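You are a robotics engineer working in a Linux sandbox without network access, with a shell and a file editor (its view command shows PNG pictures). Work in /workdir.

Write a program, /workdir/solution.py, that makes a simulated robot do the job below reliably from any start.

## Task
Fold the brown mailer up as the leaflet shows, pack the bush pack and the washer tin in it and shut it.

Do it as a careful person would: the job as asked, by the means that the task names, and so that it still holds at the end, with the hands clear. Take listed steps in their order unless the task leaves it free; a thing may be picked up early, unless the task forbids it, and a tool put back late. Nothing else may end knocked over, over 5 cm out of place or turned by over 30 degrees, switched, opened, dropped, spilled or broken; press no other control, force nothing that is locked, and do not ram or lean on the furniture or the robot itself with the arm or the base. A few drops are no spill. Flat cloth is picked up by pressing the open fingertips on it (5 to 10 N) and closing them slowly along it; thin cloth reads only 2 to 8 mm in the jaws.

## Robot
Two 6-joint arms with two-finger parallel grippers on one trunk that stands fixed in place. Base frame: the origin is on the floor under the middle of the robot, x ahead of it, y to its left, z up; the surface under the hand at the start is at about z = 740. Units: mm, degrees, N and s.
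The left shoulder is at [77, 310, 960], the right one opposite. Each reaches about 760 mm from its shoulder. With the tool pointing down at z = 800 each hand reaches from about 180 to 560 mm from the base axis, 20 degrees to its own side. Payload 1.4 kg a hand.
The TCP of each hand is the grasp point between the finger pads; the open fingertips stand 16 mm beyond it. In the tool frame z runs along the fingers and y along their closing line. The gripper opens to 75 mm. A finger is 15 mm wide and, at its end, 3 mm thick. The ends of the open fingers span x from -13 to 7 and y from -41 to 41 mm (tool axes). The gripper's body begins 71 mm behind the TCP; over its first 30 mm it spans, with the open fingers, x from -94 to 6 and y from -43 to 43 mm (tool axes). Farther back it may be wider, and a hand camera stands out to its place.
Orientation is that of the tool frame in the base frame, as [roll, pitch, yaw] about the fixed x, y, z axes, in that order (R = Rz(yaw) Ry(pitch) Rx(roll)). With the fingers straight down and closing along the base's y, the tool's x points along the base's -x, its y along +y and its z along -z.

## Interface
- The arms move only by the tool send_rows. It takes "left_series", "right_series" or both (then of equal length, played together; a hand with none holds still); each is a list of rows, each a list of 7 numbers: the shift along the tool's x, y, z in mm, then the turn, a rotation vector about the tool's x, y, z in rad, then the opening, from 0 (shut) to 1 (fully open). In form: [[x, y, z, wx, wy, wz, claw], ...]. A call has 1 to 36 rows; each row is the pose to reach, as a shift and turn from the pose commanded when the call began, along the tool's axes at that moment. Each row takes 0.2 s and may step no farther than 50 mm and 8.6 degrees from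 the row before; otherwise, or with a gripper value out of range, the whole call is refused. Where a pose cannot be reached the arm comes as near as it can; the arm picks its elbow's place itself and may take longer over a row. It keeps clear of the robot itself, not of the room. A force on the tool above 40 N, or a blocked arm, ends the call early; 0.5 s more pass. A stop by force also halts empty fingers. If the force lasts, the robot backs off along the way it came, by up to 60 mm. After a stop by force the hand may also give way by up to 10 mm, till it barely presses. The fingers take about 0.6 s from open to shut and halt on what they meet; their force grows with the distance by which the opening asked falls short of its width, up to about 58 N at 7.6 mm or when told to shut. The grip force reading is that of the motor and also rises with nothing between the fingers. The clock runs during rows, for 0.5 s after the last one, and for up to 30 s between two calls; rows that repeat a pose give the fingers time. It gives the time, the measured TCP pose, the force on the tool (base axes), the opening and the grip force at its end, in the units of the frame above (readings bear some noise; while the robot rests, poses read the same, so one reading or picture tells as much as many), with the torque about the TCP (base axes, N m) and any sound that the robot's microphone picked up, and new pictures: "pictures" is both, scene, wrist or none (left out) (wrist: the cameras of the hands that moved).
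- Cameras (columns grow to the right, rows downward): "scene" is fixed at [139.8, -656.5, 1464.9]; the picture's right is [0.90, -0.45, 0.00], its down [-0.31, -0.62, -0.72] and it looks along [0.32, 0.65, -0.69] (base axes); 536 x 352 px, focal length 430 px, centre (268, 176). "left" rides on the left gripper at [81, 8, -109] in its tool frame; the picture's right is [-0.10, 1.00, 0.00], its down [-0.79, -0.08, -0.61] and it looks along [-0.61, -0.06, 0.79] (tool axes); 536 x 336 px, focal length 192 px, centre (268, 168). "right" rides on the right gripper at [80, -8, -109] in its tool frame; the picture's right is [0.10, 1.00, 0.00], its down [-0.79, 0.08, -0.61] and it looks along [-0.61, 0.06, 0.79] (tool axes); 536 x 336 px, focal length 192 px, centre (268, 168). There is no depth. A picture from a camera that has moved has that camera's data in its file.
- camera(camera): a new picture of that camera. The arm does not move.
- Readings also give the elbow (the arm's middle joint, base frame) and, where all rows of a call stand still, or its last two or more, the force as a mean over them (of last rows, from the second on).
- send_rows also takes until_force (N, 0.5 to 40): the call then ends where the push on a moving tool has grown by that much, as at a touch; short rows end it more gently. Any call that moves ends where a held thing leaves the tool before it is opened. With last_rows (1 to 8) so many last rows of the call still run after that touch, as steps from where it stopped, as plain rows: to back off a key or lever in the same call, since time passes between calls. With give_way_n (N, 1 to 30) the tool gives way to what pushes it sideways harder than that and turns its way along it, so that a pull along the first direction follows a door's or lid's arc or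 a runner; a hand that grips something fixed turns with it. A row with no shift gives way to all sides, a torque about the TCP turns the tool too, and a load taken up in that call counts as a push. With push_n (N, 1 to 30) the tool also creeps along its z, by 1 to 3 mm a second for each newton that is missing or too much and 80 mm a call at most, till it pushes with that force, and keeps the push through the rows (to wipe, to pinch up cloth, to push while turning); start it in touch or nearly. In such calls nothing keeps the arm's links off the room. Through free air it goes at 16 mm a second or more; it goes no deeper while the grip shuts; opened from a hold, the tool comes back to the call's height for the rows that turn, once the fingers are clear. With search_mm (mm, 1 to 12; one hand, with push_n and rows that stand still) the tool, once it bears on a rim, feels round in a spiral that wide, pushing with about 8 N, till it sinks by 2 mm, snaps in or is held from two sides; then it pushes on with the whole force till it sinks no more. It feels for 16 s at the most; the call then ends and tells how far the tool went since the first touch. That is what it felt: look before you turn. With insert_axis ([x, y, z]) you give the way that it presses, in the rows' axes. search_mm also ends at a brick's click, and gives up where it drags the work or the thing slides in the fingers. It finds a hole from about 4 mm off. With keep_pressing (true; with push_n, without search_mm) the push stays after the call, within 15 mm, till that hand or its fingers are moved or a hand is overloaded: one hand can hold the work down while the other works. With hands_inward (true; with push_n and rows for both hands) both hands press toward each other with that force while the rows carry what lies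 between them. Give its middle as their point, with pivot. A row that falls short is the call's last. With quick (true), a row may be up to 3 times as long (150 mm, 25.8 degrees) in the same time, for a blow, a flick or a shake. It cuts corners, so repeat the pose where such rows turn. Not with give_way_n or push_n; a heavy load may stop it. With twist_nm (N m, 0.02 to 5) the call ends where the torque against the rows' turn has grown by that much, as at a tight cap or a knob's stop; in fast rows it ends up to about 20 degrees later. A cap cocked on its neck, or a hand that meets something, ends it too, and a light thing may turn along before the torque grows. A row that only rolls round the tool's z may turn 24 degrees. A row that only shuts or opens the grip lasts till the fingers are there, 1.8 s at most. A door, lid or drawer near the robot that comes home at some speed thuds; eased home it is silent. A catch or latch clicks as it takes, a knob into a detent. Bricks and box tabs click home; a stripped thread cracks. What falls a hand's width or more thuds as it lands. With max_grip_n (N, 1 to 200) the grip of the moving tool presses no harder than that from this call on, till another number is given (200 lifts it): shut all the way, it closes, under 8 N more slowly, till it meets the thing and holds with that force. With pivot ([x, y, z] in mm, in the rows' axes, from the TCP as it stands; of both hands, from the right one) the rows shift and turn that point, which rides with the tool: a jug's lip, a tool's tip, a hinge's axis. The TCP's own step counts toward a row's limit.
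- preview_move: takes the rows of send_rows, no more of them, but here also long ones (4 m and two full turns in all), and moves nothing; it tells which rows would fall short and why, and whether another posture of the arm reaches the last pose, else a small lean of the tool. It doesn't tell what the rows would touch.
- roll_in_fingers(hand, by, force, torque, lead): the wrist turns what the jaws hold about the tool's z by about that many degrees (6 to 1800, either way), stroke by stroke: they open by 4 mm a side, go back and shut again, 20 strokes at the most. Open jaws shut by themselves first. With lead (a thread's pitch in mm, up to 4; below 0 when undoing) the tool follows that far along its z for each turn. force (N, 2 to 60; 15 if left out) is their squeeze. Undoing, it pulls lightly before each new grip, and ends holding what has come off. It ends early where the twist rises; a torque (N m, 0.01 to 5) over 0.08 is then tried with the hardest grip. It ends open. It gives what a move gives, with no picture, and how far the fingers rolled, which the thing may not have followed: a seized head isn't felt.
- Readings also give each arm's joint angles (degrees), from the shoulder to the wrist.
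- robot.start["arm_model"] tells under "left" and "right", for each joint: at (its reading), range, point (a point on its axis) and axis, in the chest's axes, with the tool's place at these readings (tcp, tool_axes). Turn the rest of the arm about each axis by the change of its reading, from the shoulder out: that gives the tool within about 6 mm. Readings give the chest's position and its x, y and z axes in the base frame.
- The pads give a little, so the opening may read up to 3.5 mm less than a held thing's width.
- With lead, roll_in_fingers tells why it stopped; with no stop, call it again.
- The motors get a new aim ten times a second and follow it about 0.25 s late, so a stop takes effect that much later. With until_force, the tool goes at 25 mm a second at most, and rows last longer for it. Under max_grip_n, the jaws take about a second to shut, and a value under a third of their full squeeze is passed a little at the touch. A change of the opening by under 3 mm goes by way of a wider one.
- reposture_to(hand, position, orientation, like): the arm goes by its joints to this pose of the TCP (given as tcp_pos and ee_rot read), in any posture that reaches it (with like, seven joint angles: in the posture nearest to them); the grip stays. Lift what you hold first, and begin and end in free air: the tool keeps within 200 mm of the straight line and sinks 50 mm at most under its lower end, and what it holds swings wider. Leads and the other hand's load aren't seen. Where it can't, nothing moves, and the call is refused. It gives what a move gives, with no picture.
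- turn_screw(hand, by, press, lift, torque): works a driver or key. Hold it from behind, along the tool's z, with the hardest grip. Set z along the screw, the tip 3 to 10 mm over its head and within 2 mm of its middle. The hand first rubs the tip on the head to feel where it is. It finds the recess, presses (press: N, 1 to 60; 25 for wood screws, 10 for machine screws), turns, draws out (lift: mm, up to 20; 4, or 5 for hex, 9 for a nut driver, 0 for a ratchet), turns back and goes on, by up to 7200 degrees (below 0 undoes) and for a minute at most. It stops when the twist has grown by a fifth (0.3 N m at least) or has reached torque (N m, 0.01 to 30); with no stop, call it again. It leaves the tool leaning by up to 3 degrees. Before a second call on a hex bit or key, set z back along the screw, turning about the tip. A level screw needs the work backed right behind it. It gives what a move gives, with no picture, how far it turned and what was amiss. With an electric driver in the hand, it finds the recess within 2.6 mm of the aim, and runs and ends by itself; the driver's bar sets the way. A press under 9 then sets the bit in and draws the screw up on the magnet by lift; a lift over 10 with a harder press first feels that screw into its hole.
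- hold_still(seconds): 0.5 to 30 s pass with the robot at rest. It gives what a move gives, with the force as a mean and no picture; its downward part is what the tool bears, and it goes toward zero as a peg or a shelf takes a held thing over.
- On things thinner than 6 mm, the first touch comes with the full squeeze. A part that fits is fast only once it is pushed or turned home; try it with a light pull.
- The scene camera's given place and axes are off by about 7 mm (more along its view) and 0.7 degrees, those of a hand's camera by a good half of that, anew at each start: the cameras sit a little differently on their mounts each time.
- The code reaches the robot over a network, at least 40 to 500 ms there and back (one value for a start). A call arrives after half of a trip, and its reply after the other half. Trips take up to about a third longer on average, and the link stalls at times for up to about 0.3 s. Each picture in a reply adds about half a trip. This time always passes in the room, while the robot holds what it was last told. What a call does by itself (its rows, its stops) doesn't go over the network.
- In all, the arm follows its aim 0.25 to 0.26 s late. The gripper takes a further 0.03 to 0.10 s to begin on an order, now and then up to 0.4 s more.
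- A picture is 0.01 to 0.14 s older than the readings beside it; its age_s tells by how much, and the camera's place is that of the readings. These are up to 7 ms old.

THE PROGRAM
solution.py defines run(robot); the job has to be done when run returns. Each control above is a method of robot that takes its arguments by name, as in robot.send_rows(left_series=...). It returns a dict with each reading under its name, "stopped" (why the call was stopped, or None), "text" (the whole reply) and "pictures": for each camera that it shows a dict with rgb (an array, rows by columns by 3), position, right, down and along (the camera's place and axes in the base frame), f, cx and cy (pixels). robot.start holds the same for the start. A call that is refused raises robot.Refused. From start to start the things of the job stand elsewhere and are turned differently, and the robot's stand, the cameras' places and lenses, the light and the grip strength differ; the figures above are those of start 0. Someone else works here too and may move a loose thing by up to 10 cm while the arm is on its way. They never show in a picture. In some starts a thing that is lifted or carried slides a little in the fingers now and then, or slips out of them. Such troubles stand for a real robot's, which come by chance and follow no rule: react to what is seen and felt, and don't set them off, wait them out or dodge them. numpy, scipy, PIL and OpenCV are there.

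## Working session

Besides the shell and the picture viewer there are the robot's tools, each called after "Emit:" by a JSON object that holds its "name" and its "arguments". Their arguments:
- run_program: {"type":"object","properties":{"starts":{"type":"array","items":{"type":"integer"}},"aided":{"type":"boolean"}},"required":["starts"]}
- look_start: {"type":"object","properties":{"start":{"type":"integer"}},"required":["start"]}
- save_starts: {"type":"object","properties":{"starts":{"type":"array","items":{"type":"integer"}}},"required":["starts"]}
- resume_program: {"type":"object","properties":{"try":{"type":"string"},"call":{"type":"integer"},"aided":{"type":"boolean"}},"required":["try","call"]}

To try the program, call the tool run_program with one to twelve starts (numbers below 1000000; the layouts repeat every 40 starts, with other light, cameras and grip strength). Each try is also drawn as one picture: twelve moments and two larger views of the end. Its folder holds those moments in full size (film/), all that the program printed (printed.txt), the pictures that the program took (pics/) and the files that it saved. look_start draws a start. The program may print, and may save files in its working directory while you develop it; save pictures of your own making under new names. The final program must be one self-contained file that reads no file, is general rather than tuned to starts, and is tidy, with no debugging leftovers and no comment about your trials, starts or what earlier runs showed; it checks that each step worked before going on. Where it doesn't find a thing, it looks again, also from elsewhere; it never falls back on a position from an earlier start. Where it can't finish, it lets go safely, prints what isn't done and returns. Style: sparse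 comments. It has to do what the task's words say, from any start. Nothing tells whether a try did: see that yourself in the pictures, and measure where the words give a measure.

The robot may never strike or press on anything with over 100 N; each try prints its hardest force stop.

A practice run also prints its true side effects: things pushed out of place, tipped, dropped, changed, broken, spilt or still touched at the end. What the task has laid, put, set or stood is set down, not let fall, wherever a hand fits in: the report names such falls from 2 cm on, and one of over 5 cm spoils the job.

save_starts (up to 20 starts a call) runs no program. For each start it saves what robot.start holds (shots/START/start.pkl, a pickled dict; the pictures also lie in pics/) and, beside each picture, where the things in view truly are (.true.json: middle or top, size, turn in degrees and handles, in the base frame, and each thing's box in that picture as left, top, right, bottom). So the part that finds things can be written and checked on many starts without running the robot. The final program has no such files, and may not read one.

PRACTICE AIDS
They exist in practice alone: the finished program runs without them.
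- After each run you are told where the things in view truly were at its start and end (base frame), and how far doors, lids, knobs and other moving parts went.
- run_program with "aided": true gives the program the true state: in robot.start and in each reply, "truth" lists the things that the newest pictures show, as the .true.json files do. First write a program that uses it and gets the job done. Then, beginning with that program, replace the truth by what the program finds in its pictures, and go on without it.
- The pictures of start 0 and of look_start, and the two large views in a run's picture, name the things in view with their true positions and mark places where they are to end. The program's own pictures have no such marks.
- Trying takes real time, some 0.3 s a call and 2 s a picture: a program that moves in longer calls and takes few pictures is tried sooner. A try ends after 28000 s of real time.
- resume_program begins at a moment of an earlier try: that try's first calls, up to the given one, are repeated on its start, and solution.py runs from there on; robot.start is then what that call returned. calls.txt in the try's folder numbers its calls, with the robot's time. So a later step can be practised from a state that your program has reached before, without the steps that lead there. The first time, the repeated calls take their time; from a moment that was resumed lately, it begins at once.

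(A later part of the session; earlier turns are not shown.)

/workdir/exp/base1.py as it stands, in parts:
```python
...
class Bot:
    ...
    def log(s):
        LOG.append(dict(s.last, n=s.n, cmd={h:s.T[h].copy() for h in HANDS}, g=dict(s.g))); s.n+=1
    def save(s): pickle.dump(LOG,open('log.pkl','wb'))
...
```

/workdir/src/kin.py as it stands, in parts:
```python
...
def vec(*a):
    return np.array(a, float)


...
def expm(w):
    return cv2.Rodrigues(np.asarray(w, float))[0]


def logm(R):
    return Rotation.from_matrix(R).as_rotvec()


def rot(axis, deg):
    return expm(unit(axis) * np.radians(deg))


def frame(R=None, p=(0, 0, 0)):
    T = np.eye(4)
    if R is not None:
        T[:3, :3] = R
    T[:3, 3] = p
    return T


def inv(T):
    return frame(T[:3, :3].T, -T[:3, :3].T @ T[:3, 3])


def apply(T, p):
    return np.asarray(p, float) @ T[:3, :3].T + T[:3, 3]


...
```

Emit:
{"name": "run_program", "arguments": {"starts": [19,17], "aided": true}}

```text
start 19: the program ran to its end; ended at 164 s after 55 calls; force stops 0; side effects: none; picture: runs/004_start19/film.png
truly, at the start (base frame, mm): brown mailer middle [364.0, 47.0, 741.0], turned -93.0 degrees; bush pack middle [583.0, 243.0, 750.0], turned -69.0 degrees; brown mailer inside top [368.0, 47.0, 743.0], turned -93.0 degrees; washer tin middle [488.0, -148.0, 749.0], turned -103.0 degrees; sealing sleeve middle [369.0, 570.0, 749.0], turned -90.0 degrees; blanking slide middle [441.0, 615.0, 799.0], turned -90.0 degrees; sealing sleeve middle [373.0, 510.0, 749.0], turned -90.0 degrees; sealing sleeve middle [373.0, 630.0, 749.0], turned -90.0 degrees; test nipple middle [442.0, 530.0, 766.0], turned -90.0 degrees; blanking slide middle [489.0, 615.0, 799.0],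 turned -90.0 degrees; test nipple middle [490.0, 530.0, 766.0], turned -90.0 degrees; nipple holder middle [490.0, 530.0, 750.0], turned -90.0 degrees; slide holder middle [490.0, 615.0, 755.0], turned -90.0 degrees; blanking slide middle [537.0, 615.0, 799.0], turned -90.0 degrees; test nipple middle [538.0, 530.0, 766.0], turned -90.0 degrees; clamp bar middle [330.0, 860.0, 746.0], turned -90.0 degrees
truly, at the end (base frame, mm): brown mailer middle [364.0, 47.0, 741.0], turned -93.0 degrees; bush pack middle [583.0, 243.0, 750.0], turned -69.0 degrees; brown mailer inside top [368.0, 47.0, 743.0], turned -93.0 degrees; washer tin middle [488.0, -148.0, 749.0], turned -103.0 degrees; sealing sleeve middle [373.0, 510.0, 749.0], turned -90.0 degrees; sealing sleeve middle [369.0, 570.0, 749.0], turned -90.0 degrees; test nipple middle [442.0, 530.0, 766.0], turned -90.0 degrees; blanking slide middle [441.0, 615.0, 799.0], turned -90.0 degrees; sealing sleeve middle [373.0, 630.0, 749.0], turned -90.0 degrees; test nipple middle [490.0, 530.0, 766.0], turned -90.0 degrees; blanking slide middle [489.0, 615.0, 799.0], turned -90.0 degrees; nipple holder middle [490.0, 530.0, 750.0], turned -90.0 degrees; slide holder middle [490.0, 615.0, 755.0], turned -90.0 degrees; brown mailer left inner wall middle [374.0, 239.0, 741.0], turned to 0.0 degrees (shut 90.0, open 0.0); test nipple middle [538.0, 530.0, 766.0], turned -90.0 degrees; blanking slide middle [537.0, 615.0, 799.0], turned -90.0 degrees
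truly, parts that move: brown mailer left inner wall turns from 90 (shut) to 0 (open) degrees: 0 at the start, 0 to 0 on the way, 0 at the end; brown mailer tuck flap turns from 90 (shut) to 0 (open) degrees: -0 at the start, -0 to -0 on the way, -0 at the end; brown mailer left lid wing turns from 90 (shut) to 0 (open) degrees: 0 at the start, 0 to 0 on the way, 0 at the end; brown mailer lid turns from 90 (shut) to 0 (open) degrees: -0 at the start, -0 to -0 on the way, -0 at the end; brown mailer left back ear turns from 90 (shut) to 0 (open) degrees: 0 at the start, 0 to 0 on the way, 0 at the end; brown mailer right lid wing turns from 90 (shut) to 0 (open) degrees: 0 at the start, 0 to 0 on the way, 0 at the end; brown mailer back wall turns from 90 (shut) to 0 (open) degrees: -0 at the start, -0 to -0 on the way, -0 at the end; brown mailer right back ear turns from 90 (shut) to 0 (open) degrees: 0 at the start, 0 to 0 on the way, 0 at the end
, -0.4] dq [ 0.  -0.1  0.5 -0.1 -0.1 -0.2] op 0.0 t 135.4  ["right joints allow a turn about the tool's z of: [40.0, -200.0]"]
45 right cmd [ 376.7 -138.7  862.8] err [ 0.2 -1.1  0.3] rerr [-0.5  0.3 -0.5] F [3.9, 0.9, -0.6] dq [ 0.   0.1 -0.3  0.5  0.5  0.4] op 37.8 t 139.6  ["right joints allow a turn about the tool's z of: [210.0, -30.0]"]
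46 right cmd [405.3  19.7 844.6] err [0.3 0.8 0.4] rerr [-0.2  0.   0.3] F [0.0, -0.3, 2.0] dq [-0.  -0.1 -0.3  0.5 -0.1 -0.3] op 74.9 t 144.7  ["right joints allow a turn about the tool's z of: [10.0, -230.0]"]
47 right cmd [303.   40.8 861.1] err [ 0.2 -1.9 -0.6] rerr [-0.  -0.2 -0.5] F [0.6, -1.1, -3.0] dq [-0.1 -0.4  0.8 -0.5  0.3  0.3] op 0.0 t 146.5  ["right joints allow a turn about the tool's z of: [10.0, -220.0]"]
48 right cmd [434.2 -83.8 860.4] err [ 1.  -0.4 -0.2] rerr [-0.4 -0.2 -0.2] F [-6.8, -0.6, 1.1] dq [-0.  -0.  -0.1 -0.2  0.3  0.4] op 37.8 t 148.4  ["right joints allow a turn about the tool's z of: [70.0, -170.0]"]
49 right cmd [446.   86.5 835.8] err [ 0.8  0.3 -1.9] rerr [0.1 0.3 0.5] F [3.1, 1.6, -1.7] dq [-0.1  0.8 -1.   0.6 -0.5 -0.6] op 74.9 t 150.3  ["right joints allow a turn about the tool's z of: [10.0, -220.0]"]
50 right cmd [409.4  16.  853.3] err [ 1.   0.4 -2. ] rerr [ 0.7  0.2 -0.1] F [1.2, 1.2, -0.1] dq [-0.3  0.   0.4 -0.7 -0.6 -0.1] op 0.0 t 152.5  ["right joints allow a turn about the tool's z of: [20.0, -220.0]"]
51 right cmd [385.1  -5.4 882.8] err [ 1.7  0.5 -0.5] rerr [-0.2 -0.2 -0.3] F [-3.1, -2.1, -1.1] dq [-0.   0.4 -0.6  0.2  0.3  0.2] op 37.8 t 154.1  ["right joints allow a turn about the tool's z of: [30.0, -210.0]"]
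52 right cmd [406.4 -10.4 835.7] err [ 0.4 -0.8 -1.7] rerr [-0.3  0.3 -0.5] F [4.4, 1.8, -1.5] dq [-0.   0.2 -0.2  0.2  0.2  0.4] op 74.9 t 155.5  ["right joints allow a turn about the tool's z of: [60.0, -180.0]"]
53 right cmd [ 405.4 -147.9  897. ] err [ 1.8  1.7 -0.4] rerr [ 0.3  0.2 -0.2] F [1.2, 0.5, -1.1] dq [ 0.   0.5 -0.5  0.  -0.2  0.4] op 0.0 t 159.3  ["right joints allow a turn about the tool's z of: [190.0, -50.0]"]
54 right cmd [ 383.7 -126.8  908. ] err [ 1.3  0.8 -2.2] rerr [-0.1  0.7  0.3] F [3.6, 3.2, 0.1] dq [-0.3  0.8 -0.5  0.3 -0.7 -0.5] op 37.8 t 160.4  ["right joints allow a turn about the tool's z of: [190.0, -50.0]"]
55 right cmd [ 244.8 -474.7  977.2] err [ 0.3 -1.  -1.1] rerr [-0.3  0.1  0.4] F [-3.0, 1.9, -1.1] dq [ 0.1  0.1  0.2 -0.3  0.3 -0.3] op 74.9 t 164.2  ["right joints allow a turn about the tool's z of: [150.0, -100.0]"]

start 17: the program ran to its end; ended at 164 s after 53 calls; force stops 0; side effects: none; picture: runs/004_start17/film.png
truly, at the start (base frame, mm): brown mailer middle [360.0, -62.0, 741.0], turned -83.0 degrees; bush pack middle [585.0, 103.0, 750.0], turned 161.0 degrees; brown mailer inside top [364.0, -61.0, 743.0], turned -83.0 degrees; washer tin middle [510.0, -297.0, 749.0], turned -113.0 degrees; brown mailer right outer wall middle [376.0, -182.0, 741.0], turned to -0.0 degrees (shut 90.0, open 0.0); brown mailer right wall top middle [380.0, -217.0, 741.0], turned to 0.0 degrees (shut 90.0, open 0.0); brown mailer right inner wall middle [385.0, -252.0, 741.0], turned to 0.0 degrees (shut 90.0, open 0.0); brown mailer right front ear middle [290.0, -180.0, 741.0], turned to -0.0 degrees (shut 90.0, open 0.0); brown mailer right back ear middle [458.0, -159.0, 741.0], turned to 0.0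 degrees (shut 90.0, open 0.0); sealing sleeve middle [373.0, 410.0, 749.0], turned -90.0 degrees; sealing sleeve middle [369.0, 470.0, 749.0], turned -90.0 degrees; blanking slide middle [441.0, 515.0, 799.0], turned -90.0 degrees; test nipple middle [442.0, 430.0, 766.0], turned -90.0 degrees; sealing sleeve middle [373.0, 530.0, 749.0], turned -90.0 degrees; brown mailer front wall middle [275.0, -73.0, 741.0], turned to 0.0 degrees (shut 90.0, open 0.0); brown mailer back wall middle [446.0, -50.0, 741.0], turned to -0.0 degrees (shut 90.0, open 0.0)
truly, at the end (base frame, mm): brown mailer middle [360.0, -62.0, 741.0], turned -83.0 degrees; bush pack middle [585.0, 103.0, 750.0], turned 161.0 degrees; brown mailer inside top [364.0, -61.0, 743.0], turned -83.0 degrees; washer tin middle [510.0, -297.0, 749.0], turned -113.0 degrees; sealing sleeve middle [369.0, 470.0, 749.0], turned -90.0 degrees; sealing sleeve middle [373.0, 530.0, 749.0], turned -90.0 degrees; sealing sleeve middle [373.0, 410.0, 749.0], turned -90.0 degrees; blanking slide middle [441.0, 515.0, 799.0], turned -90.0 degrees; test nipple middle [442.0, 430.0, 766.0], turned -90.0 degrees; blanking slide middle [489.0, 515.0, 799.0], turned -90.0 degrees; test nipple middle [490.0, 430.0, 766.0], turned -90.0 degrees; slide holder middle [490.0, 515.0, 755.0], turned -90.0 degrees; nipple holder middle [490.0, 430.0, 750.0], turned -90.0 degrees; blanking slide middle [537.0, 515.0, 799.0], turned -90.0 degrees; brown mailer right inner wall middle [385.0, -252.0, 741.0], turned to 0.0 degrees (shut 90.0, open 0.0); test nipple middle [538.0, 430.0, 766.0], turned -90.0 degrees
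truly, parts that move: brown mailer right outer wall turns from 90 (shut) to 0 (open) degrees: -0 at the start, -0 to -0 on the way, -0 at the end; brown mailer right wall top turns from 90 (shut) to 0 (open) degrees: 0 at the start, 0 to 0 on the way, 0 at the end; brown mailer right inner wall turns from 90 (shut) to 0 (open) degrees: 0 at the start, 0 to 0 on the way, 0 at the end; brown mailer right front ear turns from 90 (shut) to 0 (open) degrees: -0 at the start, -0 to -0 on the way, -0 at the end; brown mailer right back ear turns from 90 (shut) to 0 (open) degrees: 0 at the start, 0 to 0 on the way, 0 at the end; brown mailer front wall turns from 90 (shut) to 0 (open) degrees: 0 at the start, 0 to 0 on the way, 0 at the end; brown mailer back wall turns from 90 (shut) to 0 (open) degrees: -0 at the start, -0 to -0 on the way, -0 at the end; brown mailer right lid wing turns from 90 (shut) to 0 (open) degrees: 0 at the start, 0 to 0 on the way, 0 at the end
9] dq [ 0.   0.2 -0.1  0.4 -0.2  0.4] op 0.0 t 124.7  ["right joints allow a turn about the tool's z of: [190.0, -50.0]"]
43 right cmd [ 412.  -111.3  824.5] err [-0.4  0.8  0.2] rerr [0.2 0.4 0.5] F [-3.3, -2.0, 0.4] dq [-0.1  0.  -0.3  0.4 -0.6 -0.4] op 38.1 t 128.9  ["right joints allow a turn about the tool's z of: [50.0, -190.0]"]
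44 right cmd [ 372.7 -247.7  862.8] err [ 0.6 -1.1 -0.5] rerr [-0.2  0.1 -0.2] F [-4.0, 1.0, 0.0] dq [-0.1  0.2 -0.2 -0.   0.2  0.2] op 75.0 t 133.6  ["right joints allow a turn about the tool's z of: [230.0, -10.0]"]
45 right cmd [401.3 -89.3 844.6] err [-1.2  0.4 -0.4] rerr [0.1 0.  0.4] F [-0.4, -1.1, -2.1] dq [-0.1  0.   0.  -0.1 -0.4 -0.2] op 0.0 t 138.8  ["right joints allow a turn about the tool's z of: [20.0, -220.0]"]
46 right cmd [299.  -68.2 861.1] err [-1.2  0.8 -0.2] rerr [ 0.3  0.2 -0. ] F [-1.2, -0.2, -0.9] dq [ 0.1 -0.   0.2 -0.2 -0.3  0.2] op 38.1 t 140.8  ["right joints allow a turn about the tool's z of: [30.0, -210.0]"]
47 right cmd [406.6  20.8 878.9] err [-1.   1.   0.5] rerr [ 0.3  0.  -0.2] F [-4.3, -6.0, -0.8] dq [ 0.1 -0.2  0.1 -0.1 -0.2  0.2] op 75.0 t 146.1  ["right joints allow a turn about the tool's z of: [200.0, -40.0]"]
48 right cmd [442.  -22.5 835.8] err [-1.  -1.  -2.3] rerr [-0.3  0.1 -0. ] F [3.6, 1.3, -1.5] dq [-0.1  0.2  0.1  0.1  0.2 -0.1] op 0.0 t 151.9  ["right joints allow a turn about the tool's z of: [20.0, -210.0]"]
49 right cmd [405.4 -93.  853.3] err [1.8 0.7 0.5] rerr [ 0.5 -0.3 -0.1] F [3.6, 2.6, -0.5] dq [-0.2  0.  -0.1 -0.4 -0.3 -0. ] op 38.1 t 154.2  ["right joints allow a turn about the tool's z of: [30.0, -210.0]"]
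50 right cmd [355.2  41.9 868.6] err [ 0.6 -1.   2.7] rerr [ 0.3 -0.4 -0.3] F [-4.2, -5.5, -0.8] dq [-0.1 -0.9  1.2 -0.6  0.1  0.2] op 75.0 t 156.5  ["right joints allow a turn about the tool's z of: [70.0, -160.0]"]
51 right cmd [ 381.1 -114.4  882.8] err [ 0.4  0.2 -0.7] rerr [-0.3  0.1  0.3] F [2.2, 0.4, 0.3] dq [ 0.2  0.3 -0.4  0.2  0.2 -0.2] op 0.0 t 158.6  ["right joints allow a turn about the tool's z of: [40.0, -200.0]"]
52 right cmd [ 402.4 -119.4  835.7] err [ 0.9 -0.4  1.1] rerr [-0.5 -0.1 -0.2] F [1.1, -0.4, 1.5] dq [ 0.2 -0.1 -0.3  0.4  0.5  0.1] op 38.1 t 160.1  ["right joints allow a turn about the tool's z of: [70.0, -170.0]"]
53 right cmd [ 244.8 -474.7  977.2] err [ 0.7 -0.2 -0.2] rerr [-0.  -0.1 -0. ] F [0.0, -0.5, -1.8] dq [ 0.   0.1 -0.1 -0.1 -0.1  0. ] op 75.0 t 163.6  ["right joints allow a turn about the tool's z of: [150.0, -100.0]"]
```

```bash
cd /workdir; ls runs/004_start19; head -8 runs/004_start19/printed.txt | cut -c1-250; cat > mont.py <<'EOF'
import sys, glob, numpy as np, cv2
from PIL import Image
def mont(ims, cols=3, out='v/a.png', labels=None):
    h=max(i.shape[0] for i in ims); w=max(i.shape[1] for i in ims)
    rows=(len(ims)+cols-1)//cols
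    o=np.zeros((rows*h,cols*w,3),'u1')
    for k,i in enumerate(ims):
        y,x=k//cols*h,k%cols*w
        o[y:y+i.shape[0],x:x+i.shape[1]]=i
        if labels: cv2.putText(o,str(labels[k]),(x+3,y+14),0,.5,(255,255,0),1,cv2.LINE_AA)
    Image.fromarray(o).save(out)
if __name__=='__main__':
    cols=int(sys.argv[1]); sc=float(sys.argv[2]); fs=sys.argv[3:]
    mont([cv2.resize(np.array(Image.open(f).convert('RGB')),None,fx=sc,fy=sc,interpolation=cv2.INTER_CUBIC if sc>1 else cv2.INTER_AREA) for f in fs],cols,labels=[f.split('/')[-1][:-4] for f in fs])
EOF
ls runs/004_start19/pics | head -20; python3 -c "
from mont import *
ims=[cv2.resize(np.array(Image.open(f'runs/004_start19/pics/00{k}_left.png').convert('RGB'))[::-1,::-1],None,fx=2,fy=2,interpolation=cv2.INTER_CUBIC) for k in (4,5)]
mont(ims,1)"
```

```text
calls.txt
film
film.png
log.pkl
pics
printed.txt
solution.py
1 left cmd [244.8 474.7 977.2] err [ 0.4  2.2 -0.1] rerr [ 0.1 -0.1 -0.1] F [2.4, 3.3, 1.6] dq [-0.2  0.3 -0.3 -0.2  0.  -0.4] op 74.9 t 1.0  
2 right cmd [ 244.8 -474.7  977.2] err [ 0.9 -0.4 -0.3] rerr [-0.1  0.1  0.5] F [3.0, -2.3, 1.3] dq [ 0.2  0.2 -0.1 -0.   0.1 -0.3] op 74.9 t 2.0  
(array([ 22.9,  70.2,  14.5,  76.5, 106.7,  40.1]), np.float64(-42.29639992800455))
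(array([14. , 64.9, 28.3, 37. , 85.4, -3.9]), np.float64(2.1605767317651985))
4 left cmd [700. 130. 930.] err [0.1 2.3 1.8] rerr [0.2 0.  0.1] F [-10.0, 2.3, -0.9] dq [-0.2 -0.1 -0.4  0.5  0.1 -0.1] op 74.9 t 7.1  ["left joints allow a turn about the tool's z of: [110.0, -120.0]"]
(array([12.9, 67.6, 14.5, 38.1, 83.8, -3.6]), np.float64(-18.0078176535728))
5 left cmd [244.8 474.7 977.2] err [2.2 1.  1. ] rerr [ 0.  -0.3  0.2] F [2.8, 2.2, 1.3] dq [ 0.   0.2 -0.5 -0.  -0.2  0.2] op 74.9 t 12.1  ["left joints allow a turn about the tool's z of: [100.0, -150.0]"]
6 left cmd [350.3  81.4 870.9] err [-0.1  0.9 -0.7] rerr [ 0.5  0.1 -0.2] F [0.6, 0.4, 1.4] dq [-0.   0.  -0.2  0.5  0.1 -0.4] op 74.9 t 15.4  ["left joints allow a turn about the tool's z of: [200.0, -40.0]"]
000_left.json
000_left.png
000_right.json
000_right.png
000_scene.json
000_scene.png
003_scene.json
003_scene.png
004_left.json
004_left.png
004_scene.json
004_scene.png
006_left.json
006_left.png
008_left.json
008_left.png
009_left.json
009_left.png
010_left.json
010_left.pngTraceback (most recent call last):
  File "<string>", line 3, in <module>
    ims=[cv2.resize(np.array(Image.open(f'runs/004_start19/pics/00{k}_left.png').convert('RGB'))[::-1,::-1],None,fx=2,fy=2,interpolation=cv2.INTER_CUBIC) for k in (4,5)]
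                             ~~~~~~~~~~^^^^^^^^^^^^^^^^^^^^^^^^^^^^^^^^^^^^^^^^^
    fp = builtins.open(filename, "rb")
FileNotFoundError: [Errno 2] No such file or directory: 'runs/004_start19/pics/005_left.png'
```

View /workdir/v/a.png

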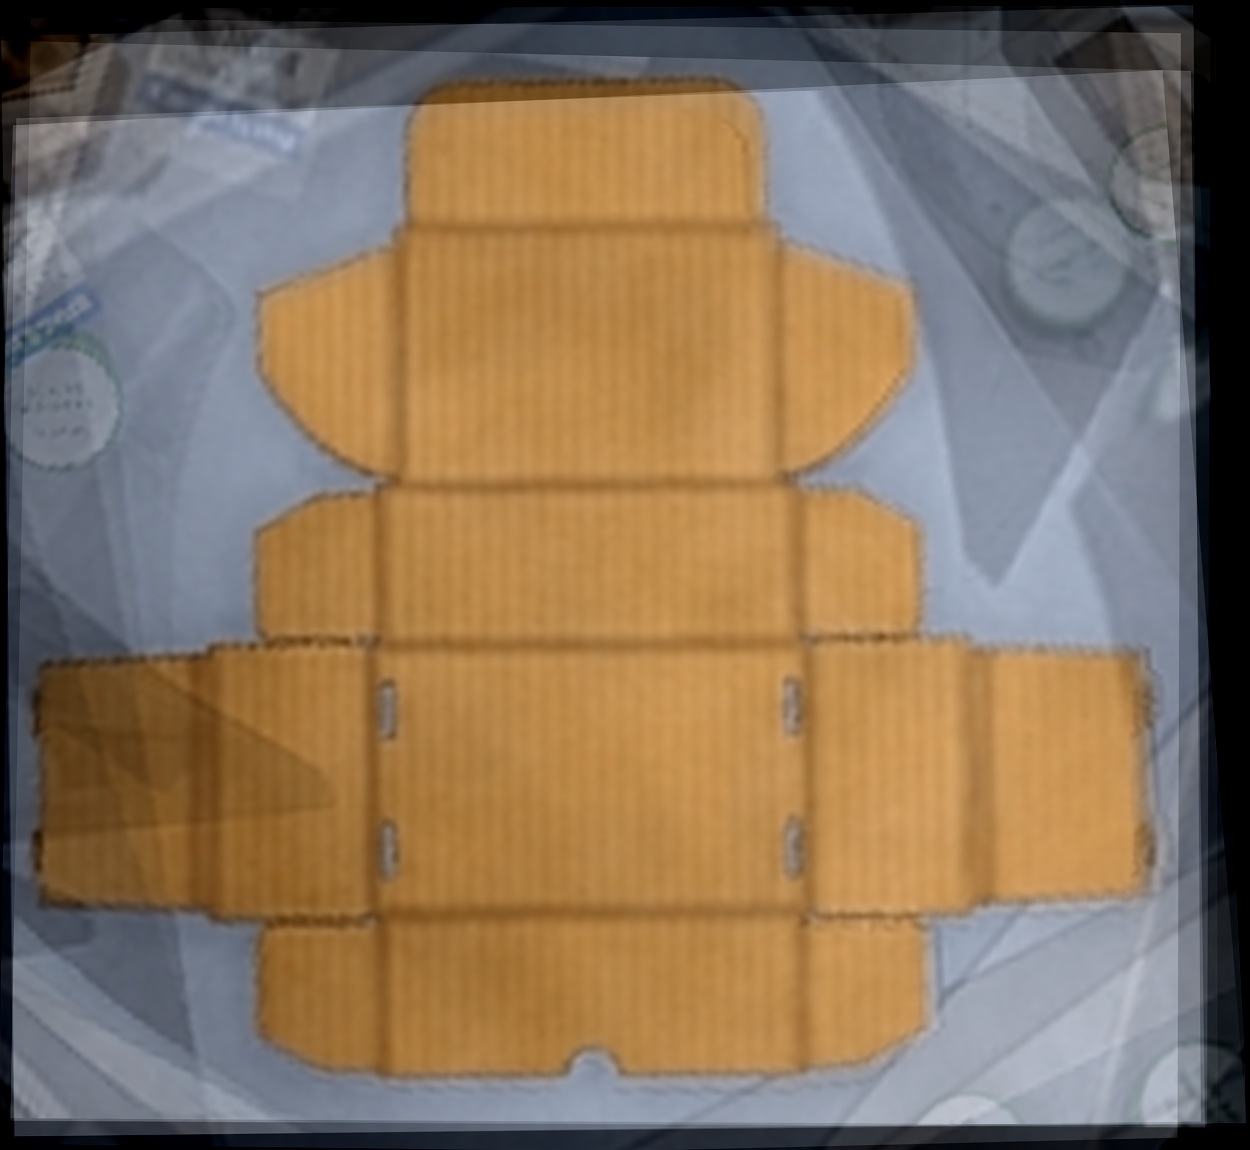

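```bash
cd /workdir; python3 -c "
from mont import *
ims=[cv2.resize(np.array(Image.open(f'runs/004_start19/pics/00{k}_left.png').convert('RGB'))[::-1,::-1][100:,100:450],None,fx=4,fy=4,interpolation=cv2.INTER_CUBIC) for k in (4,)]
mont(ims,1)"
```

```text
(no output)
```

View /workdir/v/a.png

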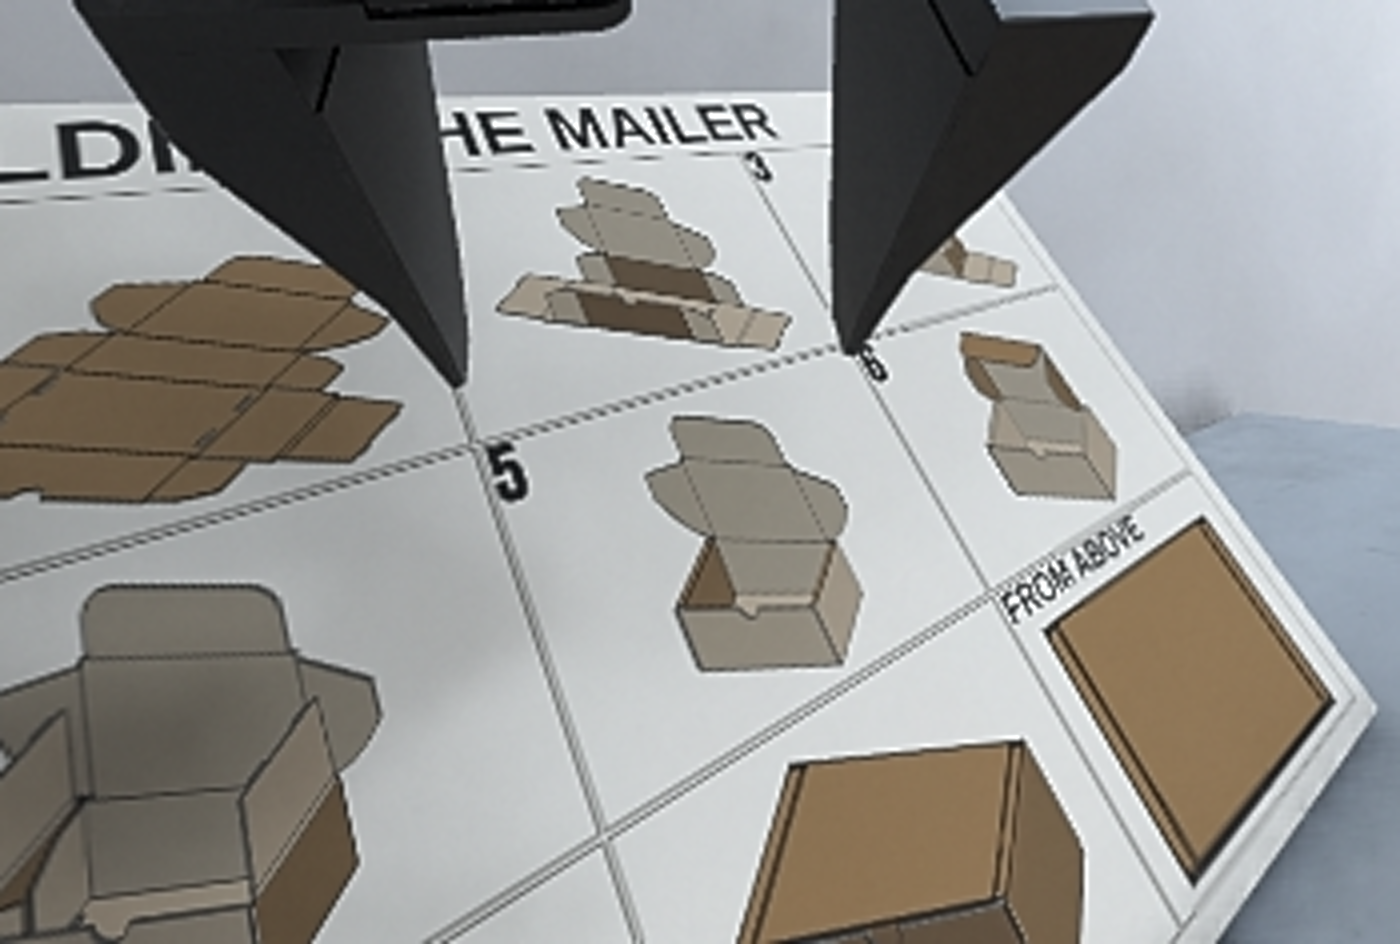

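```bash
cd /workdir; cat > cal.py <<'EOF'
import sys; sys.path.insert(0,'src')
from kin import *
from mont import mont
import pickle, json
np.set_printoptions(precision=2,suppress=True,linewidth=200)
def rpy(a): return Rotation.from_euler('xyz', a, degrees=True).as_matrix()
HALF=vec((0,-108),(5.5,-109.5),(9.5,-113.5),(11,-118.5),(85,-118.5),(85,-117),(108,-116),(133,-102),(133,-63),(130,-57),(130,-55.5),(153,-55.5),(153,-51),(223,-49),(223,49),(153,51),(153,55.5),(130,55.5),(130,57),(133,63),(133,102),(108,116),(85,117),(78,120),(95,127),(112,141),(125,156),(131,169),(131,196),(77,218),(77,223.5),(72,223.5),(72,266),(70,274),(64,280),(56,282),(0,282))
def samples(H,step=4):
    P=np.vstack([H,H[-2:0:-1]*[-1,1]]); o=[];n=[];idx=[]
    for i,(a,b) in enumerate(zip(P,np.roll(P,-1,0))):
        L=np.linalg.norm(b-a)
        if L<5.5: continue
        k=max(1,int((L-4)/step))
        for t in (2+(np.arange(k)+.5)/k*(L-4))/L:
            o.append([*(a+(b-a)*t),0]); n.append([(b-a)[1]/L,-(b-a)[0]/L,0]); idx.append((i,t))
    return np.array(o),np.array(n),np.array(idx)
def camT(p):
    R=np.array([p['right'],p['down'],p['along']]).T
    u,_,v=np.linalg.svd(R)
    return frame(u@v,p['position'])
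def proj(p,C,P):
    c=apply(C,P); z=np.maximum(c[...,2:],1)
    return c[...,:2]/z*p['f']+[p['cx']-.5,p['cy']-.5]
def samp(im,uv): return cv2.remap(im,uv[...,0].astype('f4'),uv[...,1].astype('f4'),cv2.INTER_LINEAR,borderMode=cv2.BORDER_CONSTANT,borderValue=np.nan)
def fit(p,M,H=HALF,ranges=(25,15,8,4,3,3)):
    P0,N,idx=samples(H)
    rgb=p['rgb'].astype('f4')
    F=np.log(rgb[...,0]+8)-np.log(rgb[...,2]+8); V=rgb.mean(2)
    F=cv2.GaussianBlur(F,(0,0),.6)
    C=inv(camT(p))@M
    dark=np.percentile(V[:130],50)*.5
    for r in ranges:
        eye=inv(C)[:3,3]
        P=P0.copy(); P[:,2]=np.where(((eye-P)*N).sum(1)>0,0,3)
        uv=proj(p,C,P); t=proj(p,C,P+np.cross(Z,N))-uv; sc=np.linalg.norm(t,axis=1); t/=sc[:,None]+1e-9
        n=np.c_[t[:,1],-t[:,0]]; n*=np.sign(((proj(p,C,P+N)-uv)*n).sum(1))[:,None]
        s=np.arange(-r-3,r+3.01,.5)
        pts=uv[:,None]+n[:,None]*s[None,:,None]
        f=samp(F,pts); v=samp(V,pts)
        g=np.nan_to_num(f[:,4:-8]+f[:,2:-10]*.5-f[:,8:-4]-f[:,10:-2]*.5)/1.5
        g[np.nan_to_num(np.minimum(v[:,:-12],v[:,12:]))<dark]=0
        k=np.clip((g*(1-.3*(s[6:-6]/r)**2)).argmax(1),1,g.shape[1]-2); i=np.arange(len(k))
        a,b,c=g[i,k-1],g[i,k],g[i,k+1]
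        off=s[6:-6][k]+.5*np.clip(.5*(a-c)/(a-2*b+c-1e-9),-1,1)
        ok=(b>.22)&(a>0)&(c>0)&(apply(C,P)[:,2]>30)
        tg=uv+n*off[:,None]
        if ok.sum()<20: return None
        res=lambda x:((proj(p,frame(expm(x[:3]),x[3:]*200)@C,P[ok])-tg[ok])*n[ok]).sum(1)
        o=least_squares(res,np.zeros(6),loss='cauchy',f_scale=r/6)
        C=frame(expm(o.x[:3]),o.x[3:]*200)@C
    return dict(C=C,ok=ok,res=o.fun,tg=tg[ok],n=n[ok],idx=idx[ok],z=P[ok,2],uv=proj(p,C,P))
if __name__=='__main__':
    out=[];ims=[]
    for run in ('004_start19','004_start17'):
        L=pickle.load(open(f'runs/{run}/log.pkl','rb'))
        m=L[0]['truth'][0]; M=frame(rot(Z,m['yaw']),[*m['centre'][:2],740])
        for l in L:
            for h,p in l['pictures'].items():
                if h=='scene': continue
                r=fit(p,M)
                if r is None or r['ok'].sum()<120 or np.median(abs(r['res']))>.5: continue
                T=frame(rpy(l[h+'_ee_rot']),l[h+'_tcp_pos']); K=inv(T)@camT(p); Tt=M@inv(r['C'])@inv(K)
                print(run[-2:],h[0],l['n'],r['ok'].sum(),round(np.median(abs(r['res'])),2),(Tt-T)[:3,3].round(1),np.degrees(logm((inv(T)@Tt)[:3,:3])).round(1))
                out.append(dict(r,run=run,h=h,l={k:v for k,v in l.items() if k!='pictures'},p={k:v for k,v in p.items() if k!='rgb'},M=M,T=T,K=K))
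                im=p['rgb'].copy()
                for u in r['uv'][r['ok']]: cv2.circle(im,tuple(np.round(u).astype(int)),0,(255,0,0))
                ims.append(im)
    pickle.dump(out,open('v/cal.pkl','wb')); mont(ims[::14][:6],3)
EOF
python3 cal.py | awk 'NR%2==0'
```

```text
19 l 0 219 0.19 [-10.6   1.6   8.6] [-0.5 -1.6  4.4]
19 l 7 157 0.23 [-9.4 -5.4 10.1] [ 0.8 -2.2  4.8]
19 l 9 198 0.31 [-1.8 -3.   4.9] [ 0.9 -2.2  5.5]
19 l 11 133 0.2 [-0.8 -0.6  5.2] [-0.7 -1.6  4.9]
19 l 13 193 0.26 [-4.2 -5.   7.3] [ 1.2 -1.9  4.8]
19 l 15 201 0.18 [1.3 2.5 7.4] [-1.3  0.6  5.5]
19 l 17 163 0.24 [ 3.6 -4.4  7.4] [-1.6  0.2  4.7]
19 l 19 244 0.23 [-2.2 -1.3  7.7] [-1.1 -0.9  4.8]
19 l 21 217 0.2 [-0.1 -0.4  7.6] [-1.2  0.2  5.1]
19 l 23 216 0.28 [-4.1 -8.5  7.1] [-0.6 -0.5  3.8]
19 l 25 173 0.27 [-6.7 -1.1  5.6] [ 0.6 -1.9  4.9]
19 l 27 165 0.28 [-5.1 -3.1  7.6] [ 2.  -0.9  5.1]
19 l 29 239 0.26 [-4.7 -7.2  5.7] [ 1.7 -0.8  4.4]
19 r 32 245 0.23 [-4.2 -1.   1.7] [ 0.6  0.6 -0.4]
19 r 34 254 0.17 [-3.2  0.9  2.6] [ 0.7 -0.  -0.4]
19 r 36 232 0.3 [-4.5  3.3  1.5] [ 0.8 -0.1 -0.1]
19 r 38 244 0.25 [-6.   1.7  0.5] [ 0.7  0.4 -0.4]
19 r 41 205 0.25 [-0.9  9.3  3.7] [ 0.1 -1.3 -0.3]
19 r 43 199 0.28 [-4.2 -0.   2.4] [ 0.3  0.7 -0.2]
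19 r 45 286 0.19 [-3.6 -4.7 -0.2] [-0.1  1.  -0.6]
19 r 47 244 0.29 [3.5 3.6 1.5] [-1.1 -1.3 -0.3]
19 r 50 198 0.24 [2.4 9.8 1.4] [-0.5 -1.2 -0. ]
19 r 52 184 0.26 [-0.2  7.5  2.7] [ 0.5 -1.5 -0.3]
19 r 54 251 0.22 [-5.  -2.   1.6] [ 0.1  0.5 -0.4]
17 l 0 251 0.17 [-7.5  0.5  9. ] [ 1.4 -0.1  4. ]
17 l 5 150 0.22 [-11.   -0.7  -3.9] [-1.2 -0.1  4.4]
17 l 7 185 0.26 [-9.  -2.   4.8] [-1.3 -0.4  3.7]
17 l 9 219 0.18 [10.8 11.1 -0.3] [1.1 0.5 3.6]
17 l 11 200 0.24 [13.6  6.8  2.9] [1.2 0.7 3.7]
17 l 13 252 0.2 [ 4.  11.3  4.3] [0.8 1.  3.9]
17 l 15 217 0.17 [9.4 8.9 0.7] [1.5 0.7 4. ]
17 l 17 263 0.32 [7.1 3.9 7.7] [0.9 0.9 4.6]
17 l 19 191 0.34 [-7.5 13.3 -6. ] [0.1 1.  5. ]
17 l 21 180 0.3 [-10.4   2.1   0.2] [-1.4 -0.3  4.2]
17 l 23 156 0.21 [-10.7  -2.4   0.8] [-1.5 -0.4  3.8]
17 l 25 247 0.23 [-6.2  8.9 -0.7] [0.3 1.  3.8]
17 l 27 234 0.25 [-6.2  6.7  3.6] [-0.9  0.4  4.5]
17 r 30 209 0.28 [-6.1  0.3  2.3] [ 0.1 -1.1  1.8]
17 r 32 283 0.16 [-6.9 -3.2  2.2] [ 0.5 -1.   1.5]
17 r 34 246 0.28 [-7.8 -2.1  2.2] [ 0.2 -0.3  2.4]
17 r 36 245 0.25 [-9.3 -3.2  0.3] [ 0.8 -0.1  1.8]
17 r 38 132 0.21 [-1.  -5.1  2.6] [ 0.6 -0.2  2.4]
17 r 40 188 0.22 [1.  2.2 7.5] [-1.2 -0.6  1.7]
17 r 42 221 0.31 [-3.  -5.5  2.8] [-0.2  0.3  2.5]
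17 r 44 301 0.22 [-2.3 -9.5 -1.2] [0.6 0.5 1.6]
17 r 46 210 0.24 [-1.   5.5  3.8] [-1.4 -0.2  1.9]
17 r 48 130 0.23 [0.4 2.7 6. ] [-0.9 -0.5  1.7]
17 r 50 245 0.3 [-6.8  3.   1. ] [-0.7 -0.4  2.2]
17 r 52 193 0.3 [-4.7  6.5  4. ] [-0.  -1.2  2.1]
```

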